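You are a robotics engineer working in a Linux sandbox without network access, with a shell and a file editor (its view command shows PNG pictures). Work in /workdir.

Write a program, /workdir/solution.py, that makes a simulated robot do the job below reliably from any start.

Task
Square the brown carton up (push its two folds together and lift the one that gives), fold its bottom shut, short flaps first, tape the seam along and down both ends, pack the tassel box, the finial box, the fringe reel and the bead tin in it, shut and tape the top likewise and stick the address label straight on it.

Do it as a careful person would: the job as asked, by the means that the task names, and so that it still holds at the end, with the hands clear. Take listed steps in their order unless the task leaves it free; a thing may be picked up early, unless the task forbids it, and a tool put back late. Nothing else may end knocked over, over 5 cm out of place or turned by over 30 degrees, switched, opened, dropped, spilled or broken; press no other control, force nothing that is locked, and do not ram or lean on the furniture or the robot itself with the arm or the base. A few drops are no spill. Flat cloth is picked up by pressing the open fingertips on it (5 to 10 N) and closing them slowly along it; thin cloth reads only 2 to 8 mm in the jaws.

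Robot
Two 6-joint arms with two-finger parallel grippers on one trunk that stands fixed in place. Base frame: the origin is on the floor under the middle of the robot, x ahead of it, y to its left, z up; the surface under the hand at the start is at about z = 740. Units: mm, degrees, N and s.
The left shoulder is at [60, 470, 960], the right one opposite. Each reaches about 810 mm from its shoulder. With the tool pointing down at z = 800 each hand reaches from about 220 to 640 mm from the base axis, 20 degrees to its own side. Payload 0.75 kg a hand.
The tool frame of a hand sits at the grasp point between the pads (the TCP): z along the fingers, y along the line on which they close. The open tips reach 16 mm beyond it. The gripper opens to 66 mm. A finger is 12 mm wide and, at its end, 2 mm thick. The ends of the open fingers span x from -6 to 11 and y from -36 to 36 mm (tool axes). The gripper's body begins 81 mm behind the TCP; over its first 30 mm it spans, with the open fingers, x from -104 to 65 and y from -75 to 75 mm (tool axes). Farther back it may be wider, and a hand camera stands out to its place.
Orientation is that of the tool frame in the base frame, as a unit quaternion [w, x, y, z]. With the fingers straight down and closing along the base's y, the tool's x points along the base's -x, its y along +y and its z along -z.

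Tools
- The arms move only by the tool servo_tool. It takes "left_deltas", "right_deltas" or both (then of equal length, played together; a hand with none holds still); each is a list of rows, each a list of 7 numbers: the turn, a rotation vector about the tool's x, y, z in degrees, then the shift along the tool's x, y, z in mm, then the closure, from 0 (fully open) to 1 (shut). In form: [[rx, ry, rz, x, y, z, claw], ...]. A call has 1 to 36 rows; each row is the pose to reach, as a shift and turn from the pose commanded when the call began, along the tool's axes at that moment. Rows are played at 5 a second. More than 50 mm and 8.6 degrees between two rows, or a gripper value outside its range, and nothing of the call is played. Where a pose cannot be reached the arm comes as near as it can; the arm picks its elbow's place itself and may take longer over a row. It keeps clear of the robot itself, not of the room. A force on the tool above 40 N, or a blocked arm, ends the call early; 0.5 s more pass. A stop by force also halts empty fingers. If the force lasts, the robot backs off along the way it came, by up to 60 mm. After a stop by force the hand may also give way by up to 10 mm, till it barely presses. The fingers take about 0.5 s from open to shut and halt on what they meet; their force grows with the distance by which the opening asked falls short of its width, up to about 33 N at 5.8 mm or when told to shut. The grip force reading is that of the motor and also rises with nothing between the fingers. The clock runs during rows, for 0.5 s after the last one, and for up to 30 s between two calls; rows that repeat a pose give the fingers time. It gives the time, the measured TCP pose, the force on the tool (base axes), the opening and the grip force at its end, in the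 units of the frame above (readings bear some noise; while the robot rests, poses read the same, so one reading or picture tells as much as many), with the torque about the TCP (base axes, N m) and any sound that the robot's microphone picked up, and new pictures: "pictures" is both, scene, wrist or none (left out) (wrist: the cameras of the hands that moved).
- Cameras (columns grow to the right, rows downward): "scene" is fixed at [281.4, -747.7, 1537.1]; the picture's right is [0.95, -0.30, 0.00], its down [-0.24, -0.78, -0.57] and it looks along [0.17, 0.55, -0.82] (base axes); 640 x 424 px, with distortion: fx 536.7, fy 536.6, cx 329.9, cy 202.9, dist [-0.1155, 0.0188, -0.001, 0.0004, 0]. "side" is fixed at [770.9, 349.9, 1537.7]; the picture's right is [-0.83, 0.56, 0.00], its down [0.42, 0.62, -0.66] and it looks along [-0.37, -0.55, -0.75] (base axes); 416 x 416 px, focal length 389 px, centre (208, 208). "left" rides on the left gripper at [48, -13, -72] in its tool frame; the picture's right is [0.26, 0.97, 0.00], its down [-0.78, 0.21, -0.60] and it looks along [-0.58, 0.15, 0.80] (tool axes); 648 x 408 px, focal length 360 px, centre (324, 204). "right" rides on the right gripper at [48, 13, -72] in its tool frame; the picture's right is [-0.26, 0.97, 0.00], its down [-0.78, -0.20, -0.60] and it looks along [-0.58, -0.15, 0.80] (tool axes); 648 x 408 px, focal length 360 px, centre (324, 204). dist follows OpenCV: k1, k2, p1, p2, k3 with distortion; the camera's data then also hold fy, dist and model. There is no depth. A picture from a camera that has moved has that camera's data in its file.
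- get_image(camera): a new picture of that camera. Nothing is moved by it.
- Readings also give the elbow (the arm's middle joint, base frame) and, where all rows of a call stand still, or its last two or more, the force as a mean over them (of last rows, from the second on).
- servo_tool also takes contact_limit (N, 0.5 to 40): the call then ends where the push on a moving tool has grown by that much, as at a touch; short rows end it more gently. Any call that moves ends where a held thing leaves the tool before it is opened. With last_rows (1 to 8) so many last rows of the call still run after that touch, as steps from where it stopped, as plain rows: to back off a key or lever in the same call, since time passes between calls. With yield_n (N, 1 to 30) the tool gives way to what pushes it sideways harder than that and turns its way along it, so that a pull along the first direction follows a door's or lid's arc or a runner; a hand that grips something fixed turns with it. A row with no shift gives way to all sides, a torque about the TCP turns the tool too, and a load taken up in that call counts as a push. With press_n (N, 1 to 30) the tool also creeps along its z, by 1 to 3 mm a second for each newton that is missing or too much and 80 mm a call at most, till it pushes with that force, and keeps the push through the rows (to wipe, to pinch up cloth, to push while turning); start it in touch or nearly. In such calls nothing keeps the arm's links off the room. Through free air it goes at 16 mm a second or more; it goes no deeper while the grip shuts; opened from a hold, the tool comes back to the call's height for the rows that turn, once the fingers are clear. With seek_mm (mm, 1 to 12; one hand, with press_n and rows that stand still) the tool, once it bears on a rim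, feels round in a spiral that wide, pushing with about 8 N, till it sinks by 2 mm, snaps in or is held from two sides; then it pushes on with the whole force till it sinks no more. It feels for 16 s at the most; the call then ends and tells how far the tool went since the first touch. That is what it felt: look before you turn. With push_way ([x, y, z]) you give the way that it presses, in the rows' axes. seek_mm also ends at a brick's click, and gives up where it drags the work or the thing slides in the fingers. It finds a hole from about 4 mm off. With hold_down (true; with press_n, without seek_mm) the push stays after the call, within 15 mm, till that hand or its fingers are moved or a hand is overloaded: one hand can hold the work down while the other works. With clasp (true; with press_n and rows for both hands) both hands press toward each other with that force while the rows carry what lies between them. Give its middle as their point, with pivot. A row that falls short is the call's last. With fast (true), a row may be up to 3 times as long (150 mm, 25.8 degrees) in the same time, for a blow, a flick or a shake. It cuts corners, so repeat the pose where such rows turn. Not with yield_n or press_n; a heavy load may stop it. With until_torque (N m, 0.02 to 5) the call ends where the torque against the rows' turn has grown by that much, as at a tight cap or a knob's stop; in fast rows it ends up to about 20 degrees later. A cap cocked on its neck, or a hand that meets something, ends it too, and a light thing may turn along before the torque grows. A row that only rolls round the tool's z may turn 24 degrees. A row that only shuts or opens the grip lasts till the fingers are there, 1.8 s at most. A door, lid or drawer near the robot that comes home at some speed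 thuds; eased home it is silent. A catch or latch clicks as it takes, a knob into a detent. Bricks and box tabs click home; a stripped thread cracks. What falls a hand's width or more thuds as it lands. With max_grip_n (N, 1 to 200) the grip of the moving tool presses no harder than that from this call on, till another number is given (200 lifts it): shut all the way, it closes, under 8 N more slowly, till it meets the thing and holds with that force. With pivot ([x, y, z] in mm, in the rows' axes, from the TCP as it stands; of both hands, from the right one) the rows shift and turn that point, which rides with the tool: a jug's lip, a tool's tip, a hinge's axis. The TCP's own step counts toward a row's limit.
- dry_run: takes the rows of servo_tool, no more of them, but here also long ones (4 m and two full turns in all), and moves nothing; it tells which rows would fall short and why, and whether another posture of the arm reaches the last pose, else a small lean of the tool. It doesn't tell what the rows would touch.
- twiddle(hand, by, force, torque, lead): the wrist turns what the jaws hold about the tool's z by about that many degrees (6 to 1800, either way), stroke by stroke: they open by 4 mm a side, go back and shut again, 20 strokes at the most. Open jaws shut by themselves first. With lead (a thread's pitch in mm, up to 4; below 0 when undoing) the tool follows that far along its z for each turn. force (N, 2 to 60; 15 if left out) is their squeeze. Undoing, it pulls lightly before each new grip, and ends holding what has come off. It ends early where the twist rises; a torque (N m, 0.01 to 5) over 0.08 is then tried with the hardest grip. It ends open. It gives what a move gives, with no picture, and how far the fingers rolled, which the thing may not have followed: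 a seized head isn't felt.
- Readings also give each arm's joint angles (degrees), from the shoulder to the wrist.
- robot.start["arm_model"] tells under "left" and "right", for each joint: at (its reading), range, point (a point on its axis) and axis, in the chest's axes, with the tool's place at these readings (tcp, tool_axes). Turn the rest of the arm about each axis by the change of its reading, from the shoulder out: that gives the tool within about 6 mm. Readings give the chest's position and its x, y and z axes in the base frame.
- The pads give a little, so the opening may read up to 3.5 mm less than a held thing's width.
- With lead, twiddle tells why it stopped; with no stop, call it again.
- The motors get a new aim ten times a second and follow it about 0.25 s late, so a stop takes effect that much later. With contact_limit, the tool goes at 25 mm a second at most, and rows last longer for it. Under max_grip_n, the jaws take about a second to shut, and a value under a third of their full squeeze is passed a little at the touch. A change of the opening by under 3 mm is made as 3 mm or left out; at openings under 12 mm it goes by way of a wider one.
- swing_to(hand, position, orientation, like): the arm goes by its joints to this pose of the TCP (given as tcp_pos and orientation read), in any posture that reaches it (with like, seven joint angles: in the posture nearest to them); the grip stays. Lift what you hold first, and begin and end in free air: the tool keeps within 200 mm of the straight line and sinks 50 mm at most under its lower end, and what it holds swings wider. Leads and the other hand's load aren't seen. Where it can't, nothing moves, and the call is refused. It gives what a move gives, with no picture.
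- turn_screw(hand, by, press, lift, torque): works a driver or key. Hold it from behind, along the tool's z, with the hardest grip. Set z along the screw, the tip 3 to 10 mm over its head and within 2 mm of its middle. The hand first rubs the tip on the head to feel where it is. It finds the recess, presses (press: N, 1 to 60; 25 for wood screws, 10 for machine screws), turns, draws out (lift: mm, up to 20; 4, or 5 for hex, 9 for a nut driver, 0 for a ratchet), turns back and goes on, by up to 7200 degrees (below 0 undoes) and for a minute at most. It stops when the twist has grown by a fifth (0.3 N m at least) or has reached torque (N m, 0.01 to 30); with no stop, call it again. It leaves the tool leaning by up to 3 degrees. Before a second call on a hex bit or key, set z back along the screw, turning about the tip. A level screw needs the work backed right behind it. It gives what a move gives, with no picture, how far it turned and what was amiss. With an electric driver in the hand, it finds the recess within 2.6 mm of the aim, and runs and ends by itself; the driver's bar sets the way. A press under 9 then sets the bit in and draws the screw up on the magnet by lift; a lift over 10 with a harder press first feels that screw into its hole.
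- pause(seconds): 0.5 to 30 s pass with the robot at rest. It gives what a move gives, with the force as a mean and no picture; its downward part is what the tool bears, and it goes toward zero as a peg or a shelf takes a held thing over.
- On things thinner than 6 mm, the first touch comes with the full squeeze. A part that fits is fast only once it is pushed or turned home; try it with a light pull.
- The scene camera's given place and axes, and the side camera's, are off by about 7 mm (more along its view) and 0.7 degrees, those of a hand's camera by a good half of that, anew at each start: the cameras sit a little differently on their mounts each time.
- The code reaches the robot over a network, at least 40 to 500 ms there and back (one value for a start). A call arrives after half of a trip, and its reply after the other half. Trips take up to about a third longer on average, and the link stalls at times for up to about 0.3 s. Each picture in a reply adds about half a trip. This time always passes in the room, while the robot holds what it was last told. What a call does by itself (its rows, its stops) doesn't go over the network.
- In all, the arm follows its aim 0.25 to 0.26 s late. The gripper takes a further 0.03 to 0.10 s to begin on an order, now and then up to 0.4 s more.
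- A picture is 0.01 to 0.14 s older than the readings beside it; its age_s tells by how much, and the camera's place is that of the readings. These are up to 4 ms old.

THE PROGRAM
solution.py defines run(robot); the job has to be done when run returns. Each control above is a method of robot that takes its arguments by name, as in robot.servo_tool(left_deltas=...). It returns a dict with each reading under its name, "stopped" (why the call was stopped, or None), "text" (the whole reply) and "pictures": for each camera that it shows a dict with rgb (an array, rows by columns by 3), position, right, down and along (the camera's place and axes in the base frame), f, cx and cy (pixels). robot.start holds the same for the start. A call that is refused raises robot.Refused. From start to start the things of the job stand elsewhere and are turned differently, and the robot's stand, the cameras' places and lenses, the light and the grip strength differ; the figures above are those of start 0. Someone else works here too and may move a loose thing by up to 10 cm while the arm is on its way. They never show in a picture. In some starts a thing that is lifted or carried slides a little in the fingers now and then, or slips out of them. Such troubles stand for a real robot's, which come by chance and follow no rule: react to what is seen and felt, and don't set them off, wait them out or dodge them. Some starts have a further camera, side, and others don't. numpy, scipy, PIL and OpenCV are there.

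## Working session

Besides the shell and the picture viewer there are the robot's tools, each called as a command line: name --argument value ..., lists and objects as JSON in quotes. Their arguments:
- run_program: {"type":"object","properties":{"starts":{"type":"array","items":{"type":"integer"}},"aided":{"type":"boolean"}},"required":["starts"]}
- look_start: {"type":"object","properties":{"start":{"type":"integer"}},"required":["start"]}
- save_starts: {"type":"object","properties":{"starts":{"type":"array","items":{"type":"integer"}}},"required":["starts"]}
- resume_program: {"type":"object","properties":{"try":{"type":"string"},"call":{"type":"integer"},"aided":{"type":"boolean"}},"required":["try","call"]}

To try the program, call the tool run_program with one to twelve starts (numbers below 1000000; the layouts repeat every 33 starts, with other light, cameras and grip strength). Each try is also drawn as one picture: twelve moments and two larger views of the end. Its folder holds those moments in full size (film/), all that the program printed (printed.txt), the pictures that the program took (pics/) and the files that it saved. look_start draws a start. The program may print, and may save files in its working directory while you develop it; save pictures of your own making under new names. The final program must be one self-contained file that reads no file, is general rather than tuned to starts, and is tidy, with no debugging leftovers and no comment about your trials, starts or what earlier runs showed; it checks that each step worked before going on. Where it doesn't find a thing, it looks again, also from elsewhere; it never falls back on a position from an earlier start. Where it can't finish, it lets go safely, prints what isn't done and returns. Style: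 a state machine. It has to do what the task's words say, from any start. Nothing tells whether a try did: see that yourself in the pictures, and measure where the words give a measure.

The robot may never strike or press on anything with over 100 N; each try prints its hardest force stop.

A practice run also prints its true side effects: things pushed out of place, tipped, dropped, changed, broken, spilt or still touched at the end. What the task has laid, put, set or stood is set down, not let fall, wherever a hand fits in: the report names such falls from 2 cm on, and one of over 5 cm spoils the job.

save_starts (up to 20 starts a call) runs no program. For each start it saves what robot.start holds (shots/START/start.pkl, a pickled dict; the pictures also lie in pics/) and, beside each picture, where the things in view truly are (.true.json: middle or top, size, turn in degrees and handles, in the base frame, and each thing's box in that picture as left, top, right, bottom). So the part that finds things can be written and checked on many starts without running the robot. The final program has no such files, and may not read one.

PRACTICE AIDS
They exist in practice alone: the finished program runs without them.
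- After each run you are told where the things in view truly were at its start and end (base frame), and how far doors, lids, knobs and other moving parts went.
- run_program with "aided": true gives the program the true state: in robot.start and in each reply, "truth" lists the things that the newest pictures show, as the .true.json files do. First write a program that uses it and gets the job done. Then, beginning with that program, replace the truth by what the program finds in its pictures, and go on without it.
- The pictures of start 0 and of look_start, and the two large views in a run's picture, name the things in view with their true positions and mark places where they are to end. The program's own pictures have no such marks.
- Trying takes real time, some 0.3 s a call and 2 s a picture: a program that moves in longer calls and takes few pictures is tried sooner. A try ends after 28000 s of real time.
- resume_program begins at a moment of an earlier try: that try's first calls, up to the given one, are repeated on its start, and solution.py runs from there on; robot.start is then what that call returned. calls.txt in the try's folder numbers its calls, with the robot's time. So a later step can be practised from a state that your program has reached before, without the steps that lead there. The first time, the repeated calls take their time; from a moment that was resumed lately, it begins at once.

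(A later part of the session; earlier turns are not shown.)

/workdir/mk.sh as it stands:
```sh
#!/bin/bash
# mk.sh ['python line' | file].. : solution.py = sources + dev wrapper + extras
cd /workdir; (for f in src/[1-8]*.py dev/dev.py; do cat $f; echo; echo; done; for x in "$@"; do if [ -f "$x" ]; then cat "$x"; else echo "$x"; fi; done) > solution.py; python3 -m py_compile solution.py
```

```bash
cd /workdir; cat src/60_goods.py src/80_places.py
```

```text
# ---------------------------------------------------------------- the goods

GENTLE_GRIP, FULL_GRIP = 12, 200
HOLD_DEPTH = 25.0  # how far the fingertips reach down a good's sides
HOLD_LEAN = 15.0
FLOOR = TABLE + 2 * CARD
STOWAGE = {"tassel box": (1, None), "finial box": (-1, None), "fringe reel": (1, "tassel box"), "bead tin": (-1, "finial box")}
STOW_ACROSS, STOW_TILT = 37.0, 18.0


def good_way(name, place, above=0.0, gap=None, lean=HOLD_LEAN):
    return Way(place @ tip_at((0, 0, GOODS[name][2] - HOLD_DEPTH + above), aim(0, lean)), gap=gap)


class Hold:
    """A good in one hand's fingers, which lean along it."""

    def __init__(self, robot, name, arm, lean):
        self.robot, self.name, self.arm, self.lean = robot, name, arm, lean

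    def way(self, place, above=0.0, gap=None):
        return good_way(self.name, place, above, gap, self.lean)

    def turns(self, place):
        """The good's place, turned in each way in which the hand can take it."""
        length, width, _ = GOODS[self.name]
        return [place @ Pose((0, 0, 0), rot_z(angle)) for angle in range(0, 360, 180 if length > width else 15)]

    def ease(self, place):
        """Over 0 if the joints have room and the hand is clear of the neighbours."""
        arm = self.arm
        track = max(arm.postures([self.way(place, above).pose for above in (0, 65)]), key=lambda track: track[0][4])
        free = self.robot.clearance(arm, track[0], leave_out=(self.name, "table"))
        return min(arm.track_room(track) - 5, np.abs(track[:, 4]).min() - 5, free, 15)

    def best_turn(self, place):
        outward = azimuth(place.p - self.arm.shoulder)
        return max(self.turns(place), key=lambda turned: self.ease(turned) - abs(wrap(turned.yaw - outward)) / 30)

    def hover(self, place):
        place = self.best_turn(place)
        self.robot.travel(**{self.arm.name: [self.way(place, 65, OPENING), self.way(place)]})

    def pick(self, place):
        """Takes the good from under the hand and lifts it a little."""
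        robot, arm = self.robot, self.arm
        length, width, height = GOODS[self.name]
        place = min(self.turns(place), key=lambda turned: self.way(turned).pose.apart(arm.aimed)[1])
        robot.go(arm, self.way(place, 40), self.way(place), speed=70)
        robot.move({arm.name: Way(gap=0)}, {"rows": 5}, max_grip_n=GENTLE_GRIP)
        if not -11 < arm.gap - width < 4:
            let_go(robot, arm, OPENING)
            raise Trouble(f"the {self.name} is not between the fingers")
        arm.held = arm.gap
        arm.carried = np.array([(x, 0, TIP - HOLD_DEPTH + height / 2, width * 0.6) for x in (-length / 4, length / 4)])
        robot.go(arm, self.way(place, 60), speed=100)

    def put(self, place):
        """Sets the good down, unless something is felt in the way; tells which."""
        robot, arm, place = self.robot, self.arm, self.best_turn(place)
        robot.travel(**{arm.name: [self.way(place, 55), self.way(place)]})
        robot.move({arm.name: self.way(place, 16)}, {"rows": 1}, speed=60)
        free = arm.lag[2] < 9
        if free:
            robot.go(arm, self.way(place, -2), speed=30)
            let_go(robot, arm, OPENING)
        robot.go(arm, self.way(place, 65), speed=100)
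        return free

    @property
    def fit_to_stow(self):
        return self.arm is self.robot.left and self.lean == HOLD_LEAN


def hold_for(robot, name, place):
    """The hold that a good is stowed in, or else one that reaches it."""
    holds = [Hold(robot, name, arm, lean) for arm in (robot.left, robot.right) for lean in (HOLD_LEAN, 25, 35)]
    return max(holds, key=lambda hold: min(hold.ease(hold.best_turn(place)), 0))


def let_go(robot, arm, gap):
    arm.empty()
    arm.gap_goal = arm.gap
    robot.move({arm.name: Way(gap=gap)}, {"rows": 3}, max_grip_n=FULL_GRIP)


def stow(robot, name, stance):
    """Sets the good that is held into the carton.

    A box on either side and a round good on each box leave the short flaps room to be bent down inside.
    The hand is nearly as wide as the carton, so it keeps to the middle and tilts the good to its side.
    """
    def way(above):
        return good_way(name, place.shifted(above * UP), lean=HOLD_LEAN + above * 0.07)

    arm, (side, under) = robot.left, STOWAGE[name]
    floor = Pose((*stance[:2], FLOOR), rot_z(stance[3] + 180))
    level = (GOODS[under][2] if under else 0) + GOODS[name][1] / 2 * cos_sin(STOW_TILT)[1]
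    place = floor @ Pose((0, side * STOW_ACROSS, level), rot_x(side * STOW_TILT))
    column = [way(above) for above in np.linspace(215 - level, 12, 5)]
    try:
        robot.travel(left=column)
        robot.go(arm, *column[1:], speed=90)
        robot.go(arm, way(-2), speed=30)
        let_go(robot, arm, arm.gap + 14)
    except Slip:
        if (np.abs(floor.inverse()(arm.pose.p)[:2]) > (80, 55)).any():
            raise
        let_go(robot, arm, 40)
        column = [way for way in column if way.pose.p[2] > arm.pose.p[2] - 5]
    robot.go(arm, *column[::-1], speed=120)
# ---------------------------------------------------------------- where the work is done
# A place is x, y and yaw. A zone is a patch of the table in the frame of a place.

STANDING_PLACE = vec(368, -82, 105)  # near enough for the left hand to bend a short flap in
PACKING_PLACE = vec(360, -72, 122)  # near enough for it to reach the floor
FOLD_DRIFT = vec(9, -10, 5)  # by which folding the long flaps shifts the carton


def zone(x, y, length, width):
    return block((x, y, 0), (length, width, 0))


FOOT = zone(0, 0, LENGTH + 2 * CARD, WIDTH + 2 * CARD)
FLAT_FOOT = zone((LENGTH - FLAT_LENGTH) / 2, 0, FLAT_LENGTH, 2 * (LONG_HINGE + FLAP))
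OPENING_ZONES = (FLAT_FOOT, zone(145, 0, 50, 272), zone(200, 10, 165, 80), zone(-315, 0, 50, 40))
STOP_CAMERA_ZONE = zone(195, -55, 50, 100)
TURNING_ZONES = (zone(0, 0, 247, 250), zone(0, 0, 600, 110))
CLOSING_ZONES = (FOOT, zone(195, -118, 110, 90), zone(-195, 118, 110, 90))
PACKING_ZONE = zone(0, 0, 247 + 110, 177 + 110)


def area(*outlines):
    """The cells of the map that lie within convex outlines."""
    return covered(MAP.shape[:2], [(points[:, :2] - MAP[0, 0, :2]) / CELL for points in outlines])


def zones_at(place, *zones):
    return [on_table(*place)(patch) for patch in zones]


def swept(patch, places):
    """The outlines that a zone sweeps on its way from place to place."""
    return [np.vstack([on_table(*place)(patch) for place in np.linspace(a, b, 4)]) for a, b in zip(places, places[1:])]


def room_round(taken):
    """How far each cell lies from those that are taken; below 0 within them."""
    outside, inside = (cv2.distanceTransform(np.uint8(mask), cv2.DIST_L2, 5) for mask in (~taken, taken))
    return CELL * (outside - inside)


def table_in(shots, things):
    """The cells of the map that belong to the table's top."""
    _, share = tint_maps(shots, TABLE, ("table",), things)
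    patches = cv2.morphologyEx(np.uint8(share > 0.6), cv2.MORPH_OPEN, np.ones((7, 7), np.uint8))
    _, labels = cv2.connectedComponents(patches)
    sizes = np.bincount(labels.ravel())
    return area(MAP[(labels > 0) & (sizes[labels] > sizes[1:].max() / 5)])


class Plan:
    """Places for the carton that keep it and the hands off the things that stay."""

    def __init__(self, scene):
        self.scene = scene
        edges = [scene.robot.things[name].distance(MAP.reshape(-1, 3) + (TABLE + 70) * UP) < 0 for name in ("platform", "leaflet")]
        standing = area(*scene["label"].parts(), *scene["tape gun"].parts())
        self.room = room_round(standing | np.any(edges, axis=0).reshape(standing.shape))
        self.closing = self.choose((382, -152, 130), (372, 382, 392), range(-172, -131, 5), CLOSING_ZONES)
        self.turning = self.choose((388, -150, 100), (368, 378, 388, 400), range(-240, -89, 10), TURNING_ZONES)
        self.opening = scene["carton"].values[:3].copy()
        self.drag = []

    def clearance(self, outlines):
        return self.room[area(*outlines)].min()

    def choose(self, wish, xs, ys, zones):
        return max((vec(x, y, wish[2]) for x, y in product(xs, ys)),
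                   key=lambda place: min(self.clearance(zones_at(place, *zones)), 20) - np.linalg.norm(place - wish) / 12)

    def choose_opening(self):
        """Where the flat carton is squared up, and the places on its way there."""
        def worth(place):
            reach = left.room(left.joints_for(stop_way(on_table(*place)).pose))
            free = self.clearance(zones_at(place, *OPENING_ZONES, STOP_CAMERA_ZONE))
            return min(free, 3 * (reach - 14), 440 - place[0], place[1] + 260, -40 - place[1], 20)

        left, now = self.scene.robot.left, self.scene["carton"].values[:3].copy()
        places = product(range(370, 421, 10), range(-250, -49, 10), (now[2], 88, 96, 104))
        best = max((vec(*place) for place in places), key=lambda place: worth(place) - np.linalg.norm((place - now) * (1, 1, 8)) / 100)
        self.opening, self.drag = now, []
        if worth(now) < worth(best) - 12:
            corners = (best, vec(best[0], *now[1:]), vec(now[0], best[1], now[2]), vec(*best[:2], now[2]))
            corner = max(corners, key=lambda corner: min(self.clearance(swept(FLAT_FOOT, (now, corner, best))), 10))
            self.opening, self.drag = best, [corner, best]

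    def claimed(self):
        """The cells that the carton and the hands on it will need."""
        return area(*swept(FLAT_FOOT, (self.scene["carton"].values[:3], *self.drag)),
                    *zones_at(self.opening, *OPENING_ZONES), *zones_at(self.turning, *TURNING_ZONES[1:]),
                    *swept(FOOT, (self.opening, STANDING_PLACE, self.closing, self.turning, PACKING_PLACE, self.closing)),
                    *zones_at(PACKING_PLACE, PACKING_ZONE))

    def in_the_way(self):
        """The goods that lie where the work will be, from left to right."""
        claimed = self.claimed()
        names = [name for name in GOODS if name in self.scene.things and claimed[area(*self.scene[name].parts())].any()]
        return sorted(names, key=lambda name: -self.scene[name].values[1])

    def parking(self, name, start, table, arm):
        """A free place for a good within the left hand's easy reach, with room for the fingers on either side."""
        robot, (length, width, _) = self.scene.robot, GOODS[name]
        things = area(*(part for thing in self.scene.others(name) for part in thing.parts()))
        rooms = [room_round(things) - 12, room_round(~table) - 5, self.room - 25]
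        if arm is robot.left:
            rooms.append(room_round(self.claimed()) + 5)
        near, far, off = (np.linalg.norm(MAP[..., :2] - point[:2], axis=2)
                          for point in (robot.left.shoulder, arm.shoulder, start))
        options = []
        for yaw in range(-90, 90, 15):
            foot = covered((49, 49), [on_table(0, 0, yaw)(zone(0, 0, *size))[:, :2] / CELL + 24
                                      for size in ((0.9 * length, width), (20, width + 25))])
            worth = np.min([cv2.erode(np.float32(np.min(rooms, axis=0)), np.uint8(foot)), near - 230, 570 - near, 590 - far,
                            MAP[..., 0] - 285], axis=0)
            _, most, _, (column, row) = cv2.minMaxLoc(np.minimum(worth, 15) - off / 60)
            askew = abs(wrap(yaw - azimuth(MAP[row, column] - arm.shoulder), 180))
            options.append((most - askew / 20, vec(*MAP[row, column, :2], yaw)))
        return max(options, key=lambda option: option[0])[1]
```

```bash
cd /workdir; ./mk.sh; df -h /workdir | tail -1
```

```text
/dev/vda        252G  3.6G   78G   5% /
```

run_program --starts '[2,19,20,21,4,6,7,8,10,12,13,14]' --aided true

```text
start 2: the program ran to its end; ended at 1302 s after 580 calls; force stops 0; side effects: order back top is still touched; order front top is still touched; picture: runs/070_start2/film.png
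truly, at the start (base frame, mm): tassel box middle [284.0, 7.0, 755.0], turned 96.0 degrees; brown carton inside top [460.0, -179.0, 828.0], turned -100.0 degrees; finial box middle [383.0, 15.0, 757.0], turned -130.0 degrees; fringe reel middle [376.0, 284.0, 759.0], turned -137.0 degrees; bead tin middle [343.0, 122.0, 757.0], turned 140.0 degrees; address label middle [510.0, 83.0, 815.0], turned -111.0 degrees; label feeder middle [534.0, 74.0, 777.0], turned -111.0 degrees; brown carton left bottom flap middle [422.0, -137.0, 749.0], turned to 0.0 degrees (shut 90.0, open 0.0); brown carton front bottom flap middle [412.0, -171.0, 742.0], turned to 0.0 degrees (shut 90.0, open 0.0); brown carton back bottom flap middle [382.0, -338.0, 752.0], turned to 0.0 degrees (shut 90.0, open 0.0); brown carton left wall middle [510.0, -152.0, 749.0], turned to 2.0 degrees (shut 90.0, open 0.0); brown carton right bottom flap middle [380.0, -373.0, 745.0], turned to -0.0 degrees (shut 90.0, open 0.0); brown carton back wall middle [475.0, -354.0, 752.0], turned to 178.0 degrees (shut 90.0, open 0.0); brown carton right wall middle [468.0, -389.0, 745.0], turned to 2.0 degrees (shut 90.0, open 0.0); brown carton left top flap middle [599.0, -168.0, 749.0], turned to 0.0 degrees (shut 90.0, open 0.0); brown carton front top flap middle [596.0, -203.0, 742.0], turned to 0.0 degrees (shut 90.0, open 0.0)
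truly, at the end (base frame, mm): brown carton middle [448.0, -98.0, 792.0], turned -44.0 degrees; address label middle [510.0, 83.0, 815.0], turned -111.0 degrees; brown carton left top flap middle [328.0, -105.0, 838.0], turned to 91.4 degrees (shut 90.0, open 0.0); brown carton back top flap middle [354.0, -188.0, 843.0], turned to 90.3 degrees (shut 90.0, open 0.0); brown carton front top flap middle [418.0, -129.0, 843.0], turned to 90.3 degrees (shut 90.0, open 0.0); brown carton left wall middle [298.0, -74.0, 792.0], turned to 91.4 degrees (shut 90.0, open 0.0); red tape gun middle [510.0, -571.0, 769.0], turned -21.0 degrees; brown carton back wall middle [324.0, -219.0, 792.0], turned to 88.6 degrees (shut 90.0, open 0.0); brown carton right top flap middle [443.0, -212.0, 839.0], turned to 90.0 degrees (shut 90.0, open 0.0); brown carton right wall middle [473.0, -243.0, 792.0], turned to 91.4 degrees (shut 90.0, open 0.0); label feeder middle [534.0, 74.0, 777.0], turned -111.0 degrees; leaflet middle [749.0, -199.0, 873.0], turned -93.0 degrees
truly, parts that move: brown carton left bottom flap turns from 90 (shut) to 0 (open) degrees: 0 at the start, 0 to 167.5 on the way, 89.8 at the end; brown carton front bottom flap turns from 90 (shut) to 0 (open) degrees: 0 at the start, 0 to 90.3 on the way, 90.2 at the end; brown carton back bottom flap turns from 90 (shut) to 0 (open) degrees: 0 at the start, 0 to 90.3 on the way, 90.2 at the end; brown carton left wall turns from 90 (shut) to 0 (open) degrees: 2 at the start, 2 to 135 on the way, 91.4 at the end; brown carton right bottom flap turns from 90 (shut) to 0 (open) degrees: -0 at the start, -0 to 159.2 on the way, 89.7 at the end; brown carton back wall turns from 90 (shut) to 0 (open) degrees: 178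 at the start, 45 to 178 on the way, 88.6 at the end; brown carton right wall turns from 90 (shut) to 0 (open) degrees: 2 at the start, 2 to 135 on the way, 91.4 at the end; brown carton left top flap turns from 90 (shut) to 0 (open) degrees: 0 at the start, 0 to 167.2 on the way, 91.4 at the end

start 19: the program ran to its end; ended at 1320 s after 580 calls; force stops 0; side effects: order front top is still touched; order gun is still touched; picture: runs/070_start19/film.png
truly, at the start (base frame, mm): brown carton middle [414.0, -144.0, 742.0], turned -70.0 degrees; tassel box middle [308.0, 151.0, 755.0], turned 73.0 degrees; brown carton inside top [373.0, -159.0, 828.0], turned -70.0 degrees; finial box middle [297.0, 273.0, 757.0], turned 95.0 degrees; fringe reel middle [405.0, 111.0, 759.0], turned 97.0 degrees; bead tin middle [456.0, 207.0, 757.0], turned -106.0 degrees; address label middle [568.0, 132.0, 815.0], turned -107.0 degrees; brown carton left bottom flap middle [318.0, -141.0, 749.0], turned to 0.0 degrees (shut 90.0, open 0.0); brown carton front bottom flap middle [326.0, -176.0, 742.0], turned to 0.0 degrees (shut 90.0, open 0.0); brown carton left wall middle [402.0, -111.0, 749.0], turned to 2.0 degrees (shut 90.0, open 0.0); label feeder middle [593.0, 124.0, 777.0], turned -107.0 degrees; brown carton left top flap middle [487.0, -80.0, 749.0], turned to 0.0 degrees (shut 90.0, open 0.0); brown carton back bottom flap middle [384.0, -335.0, 752.0], turned to 0.0 degrees (shut 90.0, open 0.0); brown carton back wall middle [473.0, -303.0, 752.0], turned to 178.0 degrees (shut 90.0, open 0.0); brown carton front top flap middle [503.0, -111.0, 742.0], turned to 0.0 degrees (shut 90.0, open 0.0); brown carton back top flap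 middle [561.0, -271.0, 752.0], turned to 0.0 degrees (shut 90.0, open 0.0)
truly, at the end (base frame, mm): brown carton middle [448.0, -104.0, 792.0], turned -44.0 degrees; address label middle [568.0, 132.0, 815.0], turned -107.0 degrees; brown carton left top flap middle [329.0, -110.0, 838.0], turned to 91.2 degrees (shut 90.0, open 0.0); red tape gun middle [215.0, -10.0, 902.0], turned -59.0 degrees; brown carton front top flap middle [417.0, -135.0, 843.0], turned to 90.3 degrees (shut 90.0, open 0.0); brown carton left wall middle [299.0, -80.0, 792.0], turned to 90.9 degrees (shut 90.0, open 0.0); brown carton back top flap middle [354.0, -195.0, 843.0], turned to 90.3 degrees (shut 90.0, open 0.0); brown carton back wall middle [324.0, -226.0, 792.0], turned to 89.1 degrees (shut 90.0, open 0.0); label feeder middle [593.0, 124.0, 777.0], turned -107.0 degrees; leaflet middle [782.0, -199.0, 873.0], turned -85.0 degrees
truly, parts that move: brown carton left bottom flap turns from 90 (shut) to 0 (open) degrees: 0 at the start, 0 to 167.6 on the way, 89.8 at the end; brown carton front bottom flap turns from 90 (shut) to 0 (open) degrees: 0 at the start, 0 to 90.3 on the way, 90.2 at the end; brown carton left wall turns from 90 (shut) to 0 (open) degrees: 2 at the start, 2 to 135 on the way, 90.9 at the end; brown carton left top flap turns from 90 (shut) to 0 (open) degrees: 0 at the start, 0 to 167.5 on the way, 91.2 at the end; brown carton back bottom flap turns from 90 (shut) to 0 (open) degrees: 0 at the start, 0 to 90.3 on the way, 90.1 at the end; brown carton back wall turns from 90 (shut) to 0 (open) degrees: 178 at the start, 45 to 178 on the way, 89.1 at the end; brown carton front top flap turns from 90 (shut) to 0 (open) degrees: 0 at the start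, 0 to 90.3 on the way, 90.3 at the end; brown carton back top flap turns from 90 (shut) to 0 (open) degrees: 0 at the start, -3.6 to 90.3 on the way, 90.3 at the end

start 20: the program ran to its end; ended at 1406 s after 580 calls; force stops 2, the hardest at 43 N; side effects: order back top is still touched; order front top is still touched; picture: runs/070_start20/film.png
truly, at the start (base frame, mm): brown carton middle [394.0, -109.0, 742.0], turned -94.0 degrees; tassel box middle [310.0, 131.0, 755.0], turned 99.0 degrees; brown carton inside top [349.0, -106.0, 828.0], turned -94.0 degrees; finial box middle [355.0, 305.0, 757.0], turned 37.0 degrees; fringe reel middle [401.0, 105.0, 759.0], turned -123.0 degrees; bead tin middle [222.0, 140.0, 757.0], turned 107.0 degrees; address label middle [522.0, 163.0, 815.0], turned -76.0 degrees; brown carton left bottom flap middle [306.0, -68.0, 749.0], turned to 0.0 degrees (shut 90.0, open 0.0); brown carton front bottom flap middle [300.0, -103.0, 742.0], turned to 0.0 degrees (shut 90.0, open 0.0); brown carton left wall middle [396.0, -74.0, 749.0], turned to 2.0 degrees (shut 90.0, open 0.0); brown carton left top flap middle [485.0, -79.0, 749.0], turned to 0.0 degrees (shut 90.0, open 0.0); brown carton front top flap middle [487.0, -114.0, 742.0], turned to 0.0 degrees (shut 90.0, open 0.0); brown carton back bottom flap middle [289.0, -272.0, 752.0], turned to 0.0 degrees (shut 90.0, open 0.0); brown carton back wall middle [383.0, -278.0, 752.0], turned to 178.0 degrees (shut 90.0, open 0.0); brown carton right bottom flap middle [291.0, -308.0, 745.0], turned to -0.0 degrees (shut 90.0, open 0.0); brown carton right wall middle [381.0, -313.0, 745.0], turned to 2.0 degrees (shut 90.0,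 open 0.0)
truly, at the end (base frame, mm): brown carton middle [430.0, -80.0, 792.0], turned -46.0 degrees; bead tin middle [342.0, -169.0, 797.0], turned -118.0 degrees; address label middle [522.0, 163.0, 815.0], turned -76.0 degrees; brown carton left top flap middle [310.0, -82.0, 838.0], turned to 91.8 degrees (shut 90.0, open 0.0); brown carton back top flap middle [333.0, -167.0, 843.0], turned to 90.3 degrees (shut 90.0, open 0.0); brown carton front top flap middle [399.0, -110.0, 843.0], turned to 90.3 degrees (shut 90.0, open 0.0); red tape gun middle [409.0, -496.0, 769.0], turned 27.0 degrees; brown carton left wall middle [281.0, -51.0, 792.0], turned to 91.6 degrees (shut 90.0, open 0.0); brown carton back wall middle [302.0, -197.0, 792.0], turned to 88.4 degrees (shut 90.0, open 0.0); brown carton right top flap middle [421.0, -194.0, 839.0], turned to 90.6 degrees (shut 90.0, open 0.0); brown carton right wall middle [450.0, -226.0, 792.0], turned to 91.6 degrees (shut 90.0, open 0.0); label feeder middle [548.0, 169.0, 777.0], turned -76.0 degrees; leaflet middle [730.0, -204.0, 873.0], turned -92.0 degrees
truly, parts that move: brown carton left bottom flap turns from 90 (shut) to 0 (open) degrees: 0 at the start, 0 to 167.7 on the way, 89.8 at the end; brown carton front bottom flap turns from 90 (shut) to 0 (open) degrees: 0 at the start, 0 to 90.3 on the way, 90.1 at the end; brown carton left wall turns from 90 (shut) to 0 (open) degrees: 2 at the start, 2 to 135 on the way, 91.6 at the end; brown carton left top flap turns from 90 (shut) to 0 (open) degrees: 0 at the start, 0 to 167.1 on the way, 91.8 at the end; brown carton front top flap turns from 90 (shut) to 0 (open) degrees: 0 at the start, -0.4 to 90.3 on the way, 90.3 at the end; brown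 carton back bottom flap turns from 90 (shut) to 0 (open) degrees: 0 at the start, 0 to 90.3 on the way, 90.1 at the end; brown carton back wall turns from 90 (shut) to 0 (open) degrees: 178 at the start, 45 to 178 on the way, 88.4 at the end; brown carton right bottom flap turns from 90 (shut) to 0 (open) degrees: -0 at the start, -0 to 159.2 on the way, 89.7 at the end

start 21: the program ran to its end; ended at 1017 s after 455 calls; force stops 0; side effects: none; picture: runs/070_start21/film.png
truly, at the start (base frame, mm): brown carton middle [438.0, -93.0, 742.0], turned -85.0 degrees; tassel box middle [400.0, 104.0, 755.0], turned -61.0 degrees; brown carton inside top [394.0, -97.0, 828.0], turned -85.0 degrees; finial box middle [382.0, 303.0, 757.0], turned -83.0 degrees; fringe reel middle [528.0, 102.0, 759.0], turned -174.0 degrees; bead tin middle [487.0, 220.0, 757.0], turned 124.0 degrees; address label middle [598.0, 219.0, 815.0], turned -76.0 degrees; brown carton left bottom flap middle [345.0, -66.0, 749.0], turned to 0.0 degrees (shut 90.0, open 0.0); brown carton front bottom flap middle [345.0, -102.0, 742.0], turned to 0.0 degrees (shut 90.0, open 0.0); brown carton left wall middle [435.0, -58.0, 749.0], turned to 2.0 degrees (shut 90.0, open 0.0); brown carton back bottom flap middle [361.0, -271.0, 752.0], turned to 0.0 degrees (shut 90.0, open 0.0); brown carton back wall middle [454.0, -262.0, 752.0], turned to 178.0 degrees (shut 90.0, open 0.0); brown carton left top flap middle [524.0, -50.0, 749.0], turned to 0.0 degrees (shut 90.0, open 0.0); brown carton front top flap middle [532.0, -84.0, 742.0], turned to 0.0 degrees (shut 90.0, open 0.0); brown carton back top flap middle [548.0, -253.0, 752.0], turned to 0.0 degrees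 (shut 90.0, open 0.0); label feeder middle [624.0, 225.0, 777.0], turned -76.0 degrees
truly, at the end (base frame, mm): brown carton middle [443.0, -94.0, 792.0], turned -45.0 degrees; address label middle [399.0, -119.0, 845.0], turned -136.0 degrees; brown carton left top flap middle [323.0, -98.0, 838.0], turned to 91.8 degrees (shut 90.0, open 0.0); brown carton right top flap middle [436.0, -208.0, 839.0], turned to 90.3 degrees (shut 90.0, open 0.0); brown carton left wall middle [293.0, -67.0, 792.0], turned to 91.6 degrees (shut 90.0, open 0.0); brown carton back top flap middle [347.0, -182.0, 843.0], turned to 90.3 degrees (shut 90.0, open 0.0); brown carton front top flap middle [412.0, -124.0, 843.0], turned to 90.3 degrees (shut 90.0, open 0.0); brown carton back wall middle [316.0, -212.0, 792.0], turned to 88.4 degrees (shut 90.0, open 0.0); brown carton right wall middle [465.0, -240.0, 792.0], turned to 91.6 degrees (shut 90.0, open 0.0); red tape gun middle [552.0, -459.0, 769.0], turned 15.0 degrees; label feeder middle [624.0, 225.0, 777.0], turned -76.0 degrees
truly, parts that move: brown carton left bottom flap turns from 90 (shut) to 0 (open) degrees: 0 at the start, 0 to 167.5 on the way, 89.7 at the end; brown carton front bottom flap turns from 90 (shut) to 0 (open) degrees: 0 at the start, 0 to 90.3 on the way, 90.1 at the end; brown carton left wall turns from 90 (shut) to 0 (open) degrees: 2 at the start, 2 to 135 on the way, 91.6 at the end; brown carton back bottom flap turns from 90 (shut) to 0 (open) degrees: 0 at the start, 0 to 90.3 on the way, 90.2 at the end; brown carton back wall turns from 90 (shut) to 0 (open) degrees: 178 at the start, 45 to 178 on the way, 88.4 at the end; brown carton left top flap turns from 90 (shut) to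 0 (open) degrees: 0 at the start, 0 to 167.8 on the way, 91.8 at the end; brown carton front top flap turns from 90 (shut) to 0 (open) degrees: 0 at the start, 0 to 90.3 on the way, 90.3 at the end; brown carton back top flap turns from 90 (shut) to 0 (open) degrees: 0 at the start, -4 to 90.4 on the way, 90.3 at the end

start 4: the program ran to its end; ended at 364 s after 219 calls; force stops 0; side effects: none; picture: runs/070_start4/film.png
truly, at the start (base frame, mm): brown carton middle [484.0, -269.0, 742.0], turned -79.0 degrees; tassel box middle [321.0, -124.0, 755.0], turned -1.0 degrees; brown carton inside top [440.0, -277.0, 828.0], turned -79.0 degrees; finial box middle [307.0, 62.0, 757.0], turned 97.0 degrees; fringe reel middle [505.0, 170.0, 759.0], turned -1.0 degrees; bead tin middle [411.0, 60.0, 757.0], turned 74.0 degrees; address label middle [515.0, 11.0, 815.0], turned -87.0 degrees; brown carton left bottom flap middle [389.0, -251.0, 749.0], turned to 0.0 degrees (shut 90.0, open 0.0); brown carton front bottom flap middle [391.0, -286.0, 742.0], turned to 0.0 degrees (shut 90.0, open 0.0); brown carton left wall middle [477.0, -235.0, 749.0], turned to 2.0 degrees (shut 90.0, open 0.0); brown carton back bottom flap middle [422.0, -453.0, 752.0], turned to 0.0 degrees (shut 90.0, open 0.0); brown carton back wall middle [515.0, -436.0, 752.0], turned to 178.0 degrees (shut 90.0, open 0.0); brown carton left top flap middle [566.0, -218.0, 749.0], turned to 0.0 degrees (shut 90.0, open 0.0); brown carton front top flap middle [576.0, -252.0, 742.0], turned to 0.0 degrees (shut 90.0, open 0.0); brown carton right bottom flap middle [433.0, -487.0, 745.0], turned to -0.0 degrees (shut 90.0, open 0.0); brown carton right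 wall middle [521.0, -471.0, 745.0], turned to 2.0 degrees (shut 90.0, open 0.0)
truly, at the end (base frame, mm): brown carton middle [355.0, -51.0, 742.0], turned -79.0 degrees; tassel box middle [344.0, 249.0, 755.0], turned 136.0 degrees; finial box middle [300.0, 158.0, 757.0], turned 121.0 degrees; fringe reel middle [505.0, 170.0, 759.0], turned -1.0 degrees; bead tin middle [427.0, 193.0, 757.0], turned 45.0 degrees; address label middle [515.0, 11.0, 815.0], turned -87.0 degrees; brown carton right bottom flap middle [293.0, -198.0, 828.0], turned to -1.7 degrees (shut 90.0, open 0.0); brown carton right wall middle [380.0, -179.0, 828.0], turned to 84.4 degrees (shut 90.0, open 0.0); brown carton back bottom flap middle [276.0, -84.0, 887.0], turned to 39.5 degrees (shut 90.0, open 0.0); brown carton back wall middle [358.0, -67.0, 915.0], turned to 95.6 degrees (shut 90.0, open 0.0); brown carton left top flap middle [421.0, 77.0, 828.0], turned to 1.1 degrees (shut 90.0, open 0.0); brown carton left wall middle [332.0, 60.0, 828.0], turned to 84.4 degrees (shut 90.0, open 0.0); brown carton left bottom flap middle [244.0, 56.0, 830.0], turned to -18.2 degrees (shut 90.0, open 0.0); brown carton right top flap middle [469.0, -162.0, 828.0], turned to -1.2 degrees (shut 90.0, open 0.0); brown carton back top flap middle [450.0, -49.0, 915.0], turned to -0.9 degrees (shut 90.0, open 0.0); pale spindle middle [460.0, 754.0, 791.0], turned -90.0 degrees
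truly, parts that move: brown carton left bottom flap turns from 90 (shut) to 0 (open) degrees: 0 at the start, -18.2 to 0 on the way, -18.2 at the end; brown carton front bottom flap turns from 90 (shut) to 0 (open) degrees: 0 at the start, 0 to 1.3 on the way, 0.5 at the end; brown carton left wall turns from 90 (shut) to 0 (open) degrees: 2 at the start, 2 to 135 on the way, 84.4 at the end; brown carton back bottom flap turns from 90 (shut) to 0 (open) degrees: 0 at the start, 0 to 53.4 on the way, 39.5 at the end; brown carton back wall turns from 90 (shut) to 0 (open) degrees: 178 at the start, 45 to 178 on the way, 95.6 at the end; brown carton left top flap turns from 90 (shut) to 0 (open) degrees: 0 at the start, 0 to 7.9 on the way, 1.1 at the end; brown carton front top flap turns from 90 (shut) to 0 (open) degrees: 0 at the start, 0 to 2.5 on the way, 2.5 at the end; brown carton right bottom flap turns from 90 (shut) to 0 (open) degrees: -0 at the start, -2.6 to -0 on the way, -1.7 at the end

start 6: the program ran to its end; ended at 1359 s after 580 calls; force stops 0; side effects: none; picture: runs/070_start6/film.png
truly, at the start (base frame, mm): brown carton middle [409.0, -126.0, 742.0], turned -73.0 degrees; tassel box middle [350.0, 70.0, 755.0], turned -109.0 degrees; brown carton inside top [366.0, -139.0, 828.0], turned -73.0 degrees; finial box middle [370.0, 190.0, 757.0], turned -118.0 degrees; fringe reel middle [504.0, 56.0, 759.0], turned 79.0 degrees; bead tin middle [479.0, 147.0, 757.0], turned 157.0 degrees; address label middle [617.0, 153.0, 815.0], turned -56.0 degrees; brown carton back bottom flap middle [369.0, -316.0, 752.0], turned to 0.0 degrees (shut 90.0, open 0.0); brown carton front bottom flap middle [319.0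, -154.0, 742.0], turned to 0.0 degrees (shut 90.0, open 0.0); brown carton left bottom flap middle [312.0, -119.0, 749.0], turned to 0.0 degrees (shut 90.0, open 0.0); brown carton back wall middle [459.0, -289.0, 752.0], turned to 178.0 degrees (shut 90.0, open 0.0); brown carton left wall middle [398.0, -93.0, 749.0], turned to 2.0 degrees (shut 90.0, open 0.0); brown carton back top flap middle [549.0, -261.0, 752.0], turned to 0.0 degrees (shut 90.0, open 0.0); brown carton front top flap middle [498.0, -98.0, 742.0], turned to 0.0 degrees (shut 90.0, open 0.0); brown carton left top flap middle [484.0, -66.0, 749.0], turned to 0.0 degrees (shut 90.0, open 0.0); leaflet middle [752.0, -176.0, 873.0], turned -96.0 degrees
truly, at the end (base frame, mm): brown carton middle [453.0, -91.0, 792.0], turned -43.0 degrees; address label middle [617.0, 153.0, 815.0], turned -56.0 degrees; brown carton right top flap middle [450.0, -205.0, 839.0], turned to 90.0 degrees (shut 90.0, open 0.0); brown carton right wall middle [480.0, -236.0, 792.0], turned to 91.4 degrees (shut 90.0, open 0.0); brown carton back top flap middle [360.0, -182.0, 843.0], turned to 90.3 degrees (shut 90.0, open 0.0); red tape gun middle [594.0, -560.0, 769.0], turned -24.0 degrees; brown carton left top flap middle [334.0, -99.0, 838.0], turned to 91.8 degrees (shut 90.0, open 0.0); brown carton front top flap middle [424.0, -122.0, 843.0], turned to 90.3 degrees (shut 90.0, open 0.0); brown carton back wall middle [331.0, -214.0, 792.0], turned to 88.6 degrees (shut 90.0, open 0.0); brown carton left wall middle [303.0, -68.0, 792.0], turned to 91.4 degrees (shut 90.0, open 0.0); leaflet middle [752.0, -176.0, 873.0], turned -96.0 degrees; label feeder middle [638.0, 167.0, 777.0], turned -56.0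 degrees
truly, parts that move: brown carton back bottom flap turns from 90 (shut) to 0 (open) degrees: 0 at the start, 0 to 90.3 on the way, 90.2 at the end; brown carton front bottom flap turns from 90 (shut) to 0 (open) degrees: 0 at the start, 0 to 90.3 on the way, 90.2 at the end; brown carton left bottom flap turns from 90 (shut) to 0 (open) degrees: 0 at the start, 0 to 167.5 on the way, 89.8 at the end; brown carton back wall turns from 90 (shut) to 0 (open) degrees: 178 at the start, 45 to 178 on the way, 88.6 at the end; brown carton left wall turns from 90 (shut) to 0 (open) degrees: 2 at the start, 2 to 135 on the way, 91.4 at the end; brown carton back top flap turns from 90 (shut) to 0 (open) degrees: 0 at the start, -4.6 to 90.3 on the way, 90.3 at the end; brown carton front top flap turns from 90 (shut) to 0 (open) degrees: 0 at the start, -0.8 to 90.3 on the way, 90.3 at the end; brown carton left top flap turns from 90 (shut) to 0 (open) degrees: 0 at the start, 0 to 167.9 on the way, 91.8 at the end

start 7: the program ran to its end; ended at 1300 s after 580 calls; force stops 0; side effects: none; picture: runs/070_start7/film.png
truly, at the start (base frame, mm): brown carton middle [461.0, -154.0, 742.0], turned -98.0 degrees; tassel box middle [345.0, 42.0, 755.0], turned 170.0 degrees; brown carton inside top [416.0, -148.0, 828.0], turned -98.0 degrees; finial box middle [318.0, 248.0, 757.0], turned 74.0 degrees; fringe reel middle [439.0, 51.0, 759.0], turned 179.0 degrees; bead tin middle [434.0, 249.0, 757.0], turned -46.0 degrees; address label middle [546.0, 135.0, 815.0], turned -65.0 degrees; brown carton front bottom flap middle [368.0, -142.0, 742.0], turned to 0.0 degrees (shut 90.0, open 0.0); brown carton left bottom flap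 middle [376.0, -107.0, 749.0], turned to 0.0 degrees (shut 90.0, open 0.0); brown carton back bottom flap middle [345.0, -310.0, 752.0], turned to 0.0 degrees (shut 90.0, open 0.0); brown carton left wall middle [465.0, -119.0, 749.0], turned to 2.0 degrees (shut 90.0, open 0.0); brown carton back wall middle [438.0, -323.0, 752.0], turned to 178.0 degrees (shut 90.0, open 0.0); brown carton front top flap middle [554.0, -167.0, 742.0], turned to 0.0 degrees (shut 90.0, open 0.0); brown carton left top flap middle [555.0, -132.0, 749.0], turned to 0.0 degrees (shut 90.0, open 0.0); brown carton back top flap middle [531.0, -335.0, 752.0], turned to 0.0 degrees (shut 90.0, open 0.0); red tape gun middle [485.0, -524.0, 769.0], turned -4.0 degrees
truly, at the end (base frame, mm): brown carton middle [454.0, -98.0, 792.0], turned -44.0 degrees; address label middle [546.0, 135.0, 815.0], turned -65.0 degrees; red tape gun middle [487.0, -607.0, 769.0], turned 15.0 degrees; brown carton right wall middle [480.0, -244.0, 792.0], turned to 91.1 degrees (shut 90.0, open 0.0); label feeder middle [570.0, 146.0, 777.0], turned -65.0 degrees; brown carton right top flap middle [449.0, -213.0, 839.0], turned to 90.6 degrees (shut 90.0, open 0.0); brown carton back wall middle [331.0, -220.0, 792.0], turned to 88.9 degrees (shut 90.0, open 0.0); leaflet middle [773.0, -330.0, 873.0], turned -85.0 degrees
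truly, parts that move: brown carton front bottom flap turns from 90 (shut) to 0 (open) degrees: 0 at the start, 0 to 90.3 on the way, 90.2 at the end; brown carton left bottom flap turns from 90 (shut) to 0 (open) degrees: 0 at the start, 0 to 167.6 on the way, 89.8 at the end; brown carton back bottom flap turns from 90 (shut) to 0 (open) degrees: 0 at the start, 0 to 90.3 on the way, 90.2 at the end; brown carton left wall turns from 90 (shut) to 0 (open) degrees: 2 at the start, 2 to 135 on the way, 91.1 at the end; brown carton back wall turns from 90 (shut) to 0 (open) degrees: 178 at the start, 45 to 178 on the way, 88.9 at the end; brown carton front top flap turns from 90 (shut) to 0 (open) degrees: 0 at the start, 0 to 90.3 on the way, 90.3 at the end; brown carton left top flap turns from 90 (shut) to 0 (open) degrees: 0 at the start, 0 to 167.5 on the way, 91.3 at the end; brown carton back top flap turns from 90 (shut) to 0 (open) degrees: 0 at the start, -4.6 to 90.4 on the way, 90.3 at the end

start 8: the program ran to its end; ended at 1528 s after 580 calls; force stops 0; side effects: order back top is still touched; order front top is still touched; order gun is still touched; picture: runs/070_start8/film.png
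truly, at the start (base frame, mm): tassel box middle [447.0, 123.0, 755.0], turned -85.0 degrees; brown carton inside top [448.0, -154.0, 828.0], turned -101.0 degrees; finial box middle [339.0, 137.0, 757.0], turned 140.0 degrees; fringe reel middle [474.0, 19.0, 759.0], turned -69.0 degrees; bead tin middle [457.0, 229.0, 757.0], turned 92.0 degrees; address label middle [590.0, 80.0, 815.0], turned -90.0 degrees; brown carton left bottom flap middle [411.0, -110.0, 749.0], turned to 0.0 degrees (shut 90.0, open 0.0); brown carton front bottom flap middle [400.0, -144.0, 742.0], turned to 0.0 degrees (shut 90.0, open 0.0); label feeder middle [616.0, 80.0, 777.0], turned -90.0 degrees; brown carton left wall middle [499.0, -128.0, 749.0], turned to 2.0 degrees (shut 90.0, open 0.0); brown carton back bottom flap middle [367.0, -311.0, 752.0], turned to 0.0 degrees (shut 90.0, open 0.0); brown carton right bottom flap middle [364.0, -346.0, 745.0], turned to -0.0 degrees (shut 90.0, open 0.0); brown carton left top flap middle [587.0, -145.0, 749.0], turned to 0.0 degrees (shut 90.0, open 0.0); brown carton back wall middle [459.0, -329.0, 752.0], turned to 178.0 degrees (shut 90.0, open 0.0); brown carton front top flap middle [584.0, -180.0, 742.0], turned to 0.0 degrees (shut 90.0, open 0.0)
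truly, at the end (base frame, mm): brown carton middle [448.0, -95.0, 792.0], turned -43.0 degrees; address label middle [590.0, 80.0, 815.0], turned -90.0 degrees; brown carton left top flap middle [328.0, -104.0, 837.0], turned to 92.5 degrees (shut 90.0, open 0.0); brown carton back top flap middle [355.0, -187.0, 843.0], turned to 90.3 degrees (shut 90.0, open 0.0); red tape gun middle [495.0, -255.0, 1012.0], turned -55.0 degrees; brown carton front top flap middle [419.0, -126.0, 843.0], turned to 90.3 degrees (shut 90.0, open 0.0); brown carton left wall middle [298.0, -74.0, 792.0], turned to 91.9 degrees (shut 90.0, open 0.0); brown carton back wall middle [326.0, -218.0, 792.0], turned to 88.1 degrees (shut 90.0, open 0.0); brown carton right top flap middle [446.0, -209.0, 839.0], turned to 90.6 degrees (shut 90.0, open 0.0); brown carton right wall middle [476.0, -239.0, 792.0], turned to 91.9 degrees (shut 90.0, open 0.0); label feeder middle [616.0, 80.0, 777.0], turned -90.0 degrees; leaflet middle [844.0, -250.0, 873.0], turned -90.0 degrees
truly, parts that move: brown carton left bottom flap turns from 90 (shut) to 0 (open) degrees: 0 at the start, 0 to 167.7 on the way, 89.8 at the end; brown carton front bottom flap turns from 90 (shut) to 0 (open) degrees: 0 at the start, 0 to 90.3 on the way, 90.2 at the end; brown carton left wall turns from 90 (shut) to 0 (open) degrees: 2 at the start, 2 to 135 on the way, 91.9 at the end; brown carton back bottom flap turns from 90 (shut) to 0 (open) degrees: 0 at the start, 0 to 90.3 on the way, 90 at the end; brown carton right bottom flap turns from 90 (shut) to 0 (open) degrees: -0 at the start, -0 to 158.4 on the way, 89.7 at the end; brown carton left top flap turns from 90 (shut) to 0 (open) degrees: 0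 at the start, 0 to 167.4 on the way, 92.5 at the end; brown carton back wall turns from 90 (shut) to 0 (open) degrees: 178 at the start, 45 to 178 on the way, 88.1 at the end; brown carton front top flap turns from 90 (shut) to 0 (open) degrees: 0 at the start, -0.3 to 90.3 on the way, 90.3 at the end

start 10: the program ran to its end; ended at 1240 s after 519 calls; force stops 0; side effects: none; picture: runs/070_start10/film.png
truly, at the start (base frame, mm): brown carton middle [485.0, -165.0, 742.0], turned -90.0 degrees; tassel box middle [346.0, 2.0, 755.0], turned -172.0 degrees; brown carton inside top [440.0, -165.0, 828.0], turned -90.0 degrees; finial box middle [375.0, 125.0, 757.0], turned 3.0 degrees; fringe reel middle [489.0, -3.0, 759.0], turned 93.0 degrees; bead tin middle [409.0, 202.0, 757.0], turned -25.0 degrees; address label middle [590.0, 80.0, 815.0], turned -90.0 degrees; brown carton back bottom flap middle [391.0, -335.0, 752.0], turned to 0.0 degrees (shut 90.0, open 0.0); brown carton front bottom flap middle [391.0, -165.0, 742.0], turned to 0.0 degrees (shut 90.0, open 0.0); brown carton back wall middle [485.0, -335.0, 752.0], turned to 178.0 degrees (shut 90.0, open 0.0); brown carton left bottom flap middle [395.0, -130.0, 749.0], turned to 0.0 degrees (shut 90.0, open 0.0); brown carton left wall middle [485.0, -130.0, 749.0], turned to 2.0 degrees (shut 90.0, open 0.0); label feeder middle [616.0, 80.0, 777.0], turned -90.0 degrees; brown carton back top flap middle [579.0, -335.0, 752.0], turned to 0.0 degrees (shut 90.0, open 0.0); brown carton front top flap middle [579.0, -165.0, 742.0], turned to 0.0 degrees (shut 90.0, open 0.0); brown carton left top flap middle [575.0, -130.0, 749.0], turned to 0.0 degrees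 (shut 90.0, open 0.0)
truly, at the end (base frame, mm): brown carton middle [449.0, -93.0, 792.0], turned -42.0 degrees; address label middle [408.0, -117.0, 845.0], turned -132.0 degrees; brown carton left top flap middle [330.0, -104.0, 838.0], turned to 92.0 degrees (shut 90.0, open 0.0); brown carton right top flap middle [449.0, -207.0, 839.0], turned to 90.0 degrees (shut 90.0, open 0.0); brown carton back top flap middle [359.0, -187.0, 843.0], turned to 90.3 degrees (shut 90.0, open 0.0); brown carton front top flap middle [421.0, -125.0, 843.0], turned to 90.3 degrees (shut 90.0, open 0.0); brown carton left wall middle [299.0, -74.0, 792.0], turned to 91.5 degrees (shut 90.0, open 0.0); brown carton back wall middle [330.0, -219.0, 792.0], turned to 88.5 degrees (shut 90.0, open 0.0); brown carton right wall middle [480.0, -237.0, 792.0], turned to 91.5 degrees (shut 90.0, open 0.0); red tape gun middle [516.0, -588.0, 769.0], turned 2.0 degrees; label feeder middle [616.0, 80.0, 777.0], turned -90.0 degrees
truly, parts that move: brown carton back bottom flap turns from 90 (shut) to 0 (open) degrees: 0 at the start, 0 to 90.3 on the way, 90.2 at the end; brown carton front bottom flap turns from 90 (shut) to 0 (open) degrees: 0 at the start, 0 to 90.3 on the way, 90.2 at the end; brown carton back wall turns from 90 (shut) to 0 (open) degrees: 178 at the start, 45 to 178 on the way, 88.5 at the end; brown carton left bottom flap turns from 90 (shut) to 0 (open) degrees: 0 at the start, 0 to 167.5 on the way, 89.8 at the end; brown carton left wall turns from 90 (shut) to 0 (open) degrees: 2 at the start, 2 to 135 on the way, 91.5 at the end; brown carton back top flap turns from 90 (shut) to 0 (open) degrees: 0 at the start, -4.4 to 90.3 on the way, 90.3 at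 the end; brown carton front top flap turns from 90 (shut) to 0 (open) degrees: 0 at the start, 0 to 90.3 on the way, 90.3 at the end; brown carton left top flap turns from 90 (shut) to 0 (open) degrees: 0 at the start, 0 to 167.7 on the way, 92 at the end

start 12: the program ran to its end; ended at 1293 s after 580 calls; force stops 0; side effects: order back top is still touched; order front top is still touched; picture: runs/070_start12/film.png
truly, at the start (base frame, mm): brown carton middle [435.0, -215.0, 742.0], turned -90.0 degrees; tassel box middle [320.0, -10.0, 755.0], turned -2.0 degrees; brown carton inside top [390.0, -215.0, 828.0], turned -90.0 degrees; finial box middle [325.0, 75.0, 757.0], turned 3.0 degrees; fringe reel middle [303.0, 159.0, 759.0], turned -68.0 degrees; bead tin middle [405.0, 177.0, 757.0], turned 175.0 degrees; address label middle [540.0, 30.0, 815.0], turned -90.0 degrees; brown carton back wall middle [435.0, -385.0, 752.0], turned to 178.0 degrees (shut 90.0, open 0.0); brown carton back bottom flap middle [341.0, -385.0, 752.0], turned to 0.0 degrees (shut 90.0, open 0.0); brown carton right wall middle [435.0, -420.0, 745.0], turned to 2.0 degrees (shut 90.0, open 0.0); brown carton right bottom flap middle [345.0, -420.0, 745.0], turned to -0.0 degrees (shut 90.0, open 0.0); brown carton front bottom flap middle [341.0, -215.0, 742.0], turned to 0.0 degrees (shut 90.0, open 0.0); brown carton back top flap middle [529.0, -385.0, 752.0], turned to 0.0 degrees (shut 90.0, open 0.0); brown carton left wall middle [435.0, -180.0, 749.0], turned to 2.0 degrees (shut 90.0, open 0.0); brown carton left bottom flap middle [345.0, -180.0, 749.0], turned to 0.0 degrees (shut 90.0, open 0.0); brown carton right top flap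 middle [525.0, -420.0, 745.0], turned to -0.0 degrees (shut 90.0, open 0.0)
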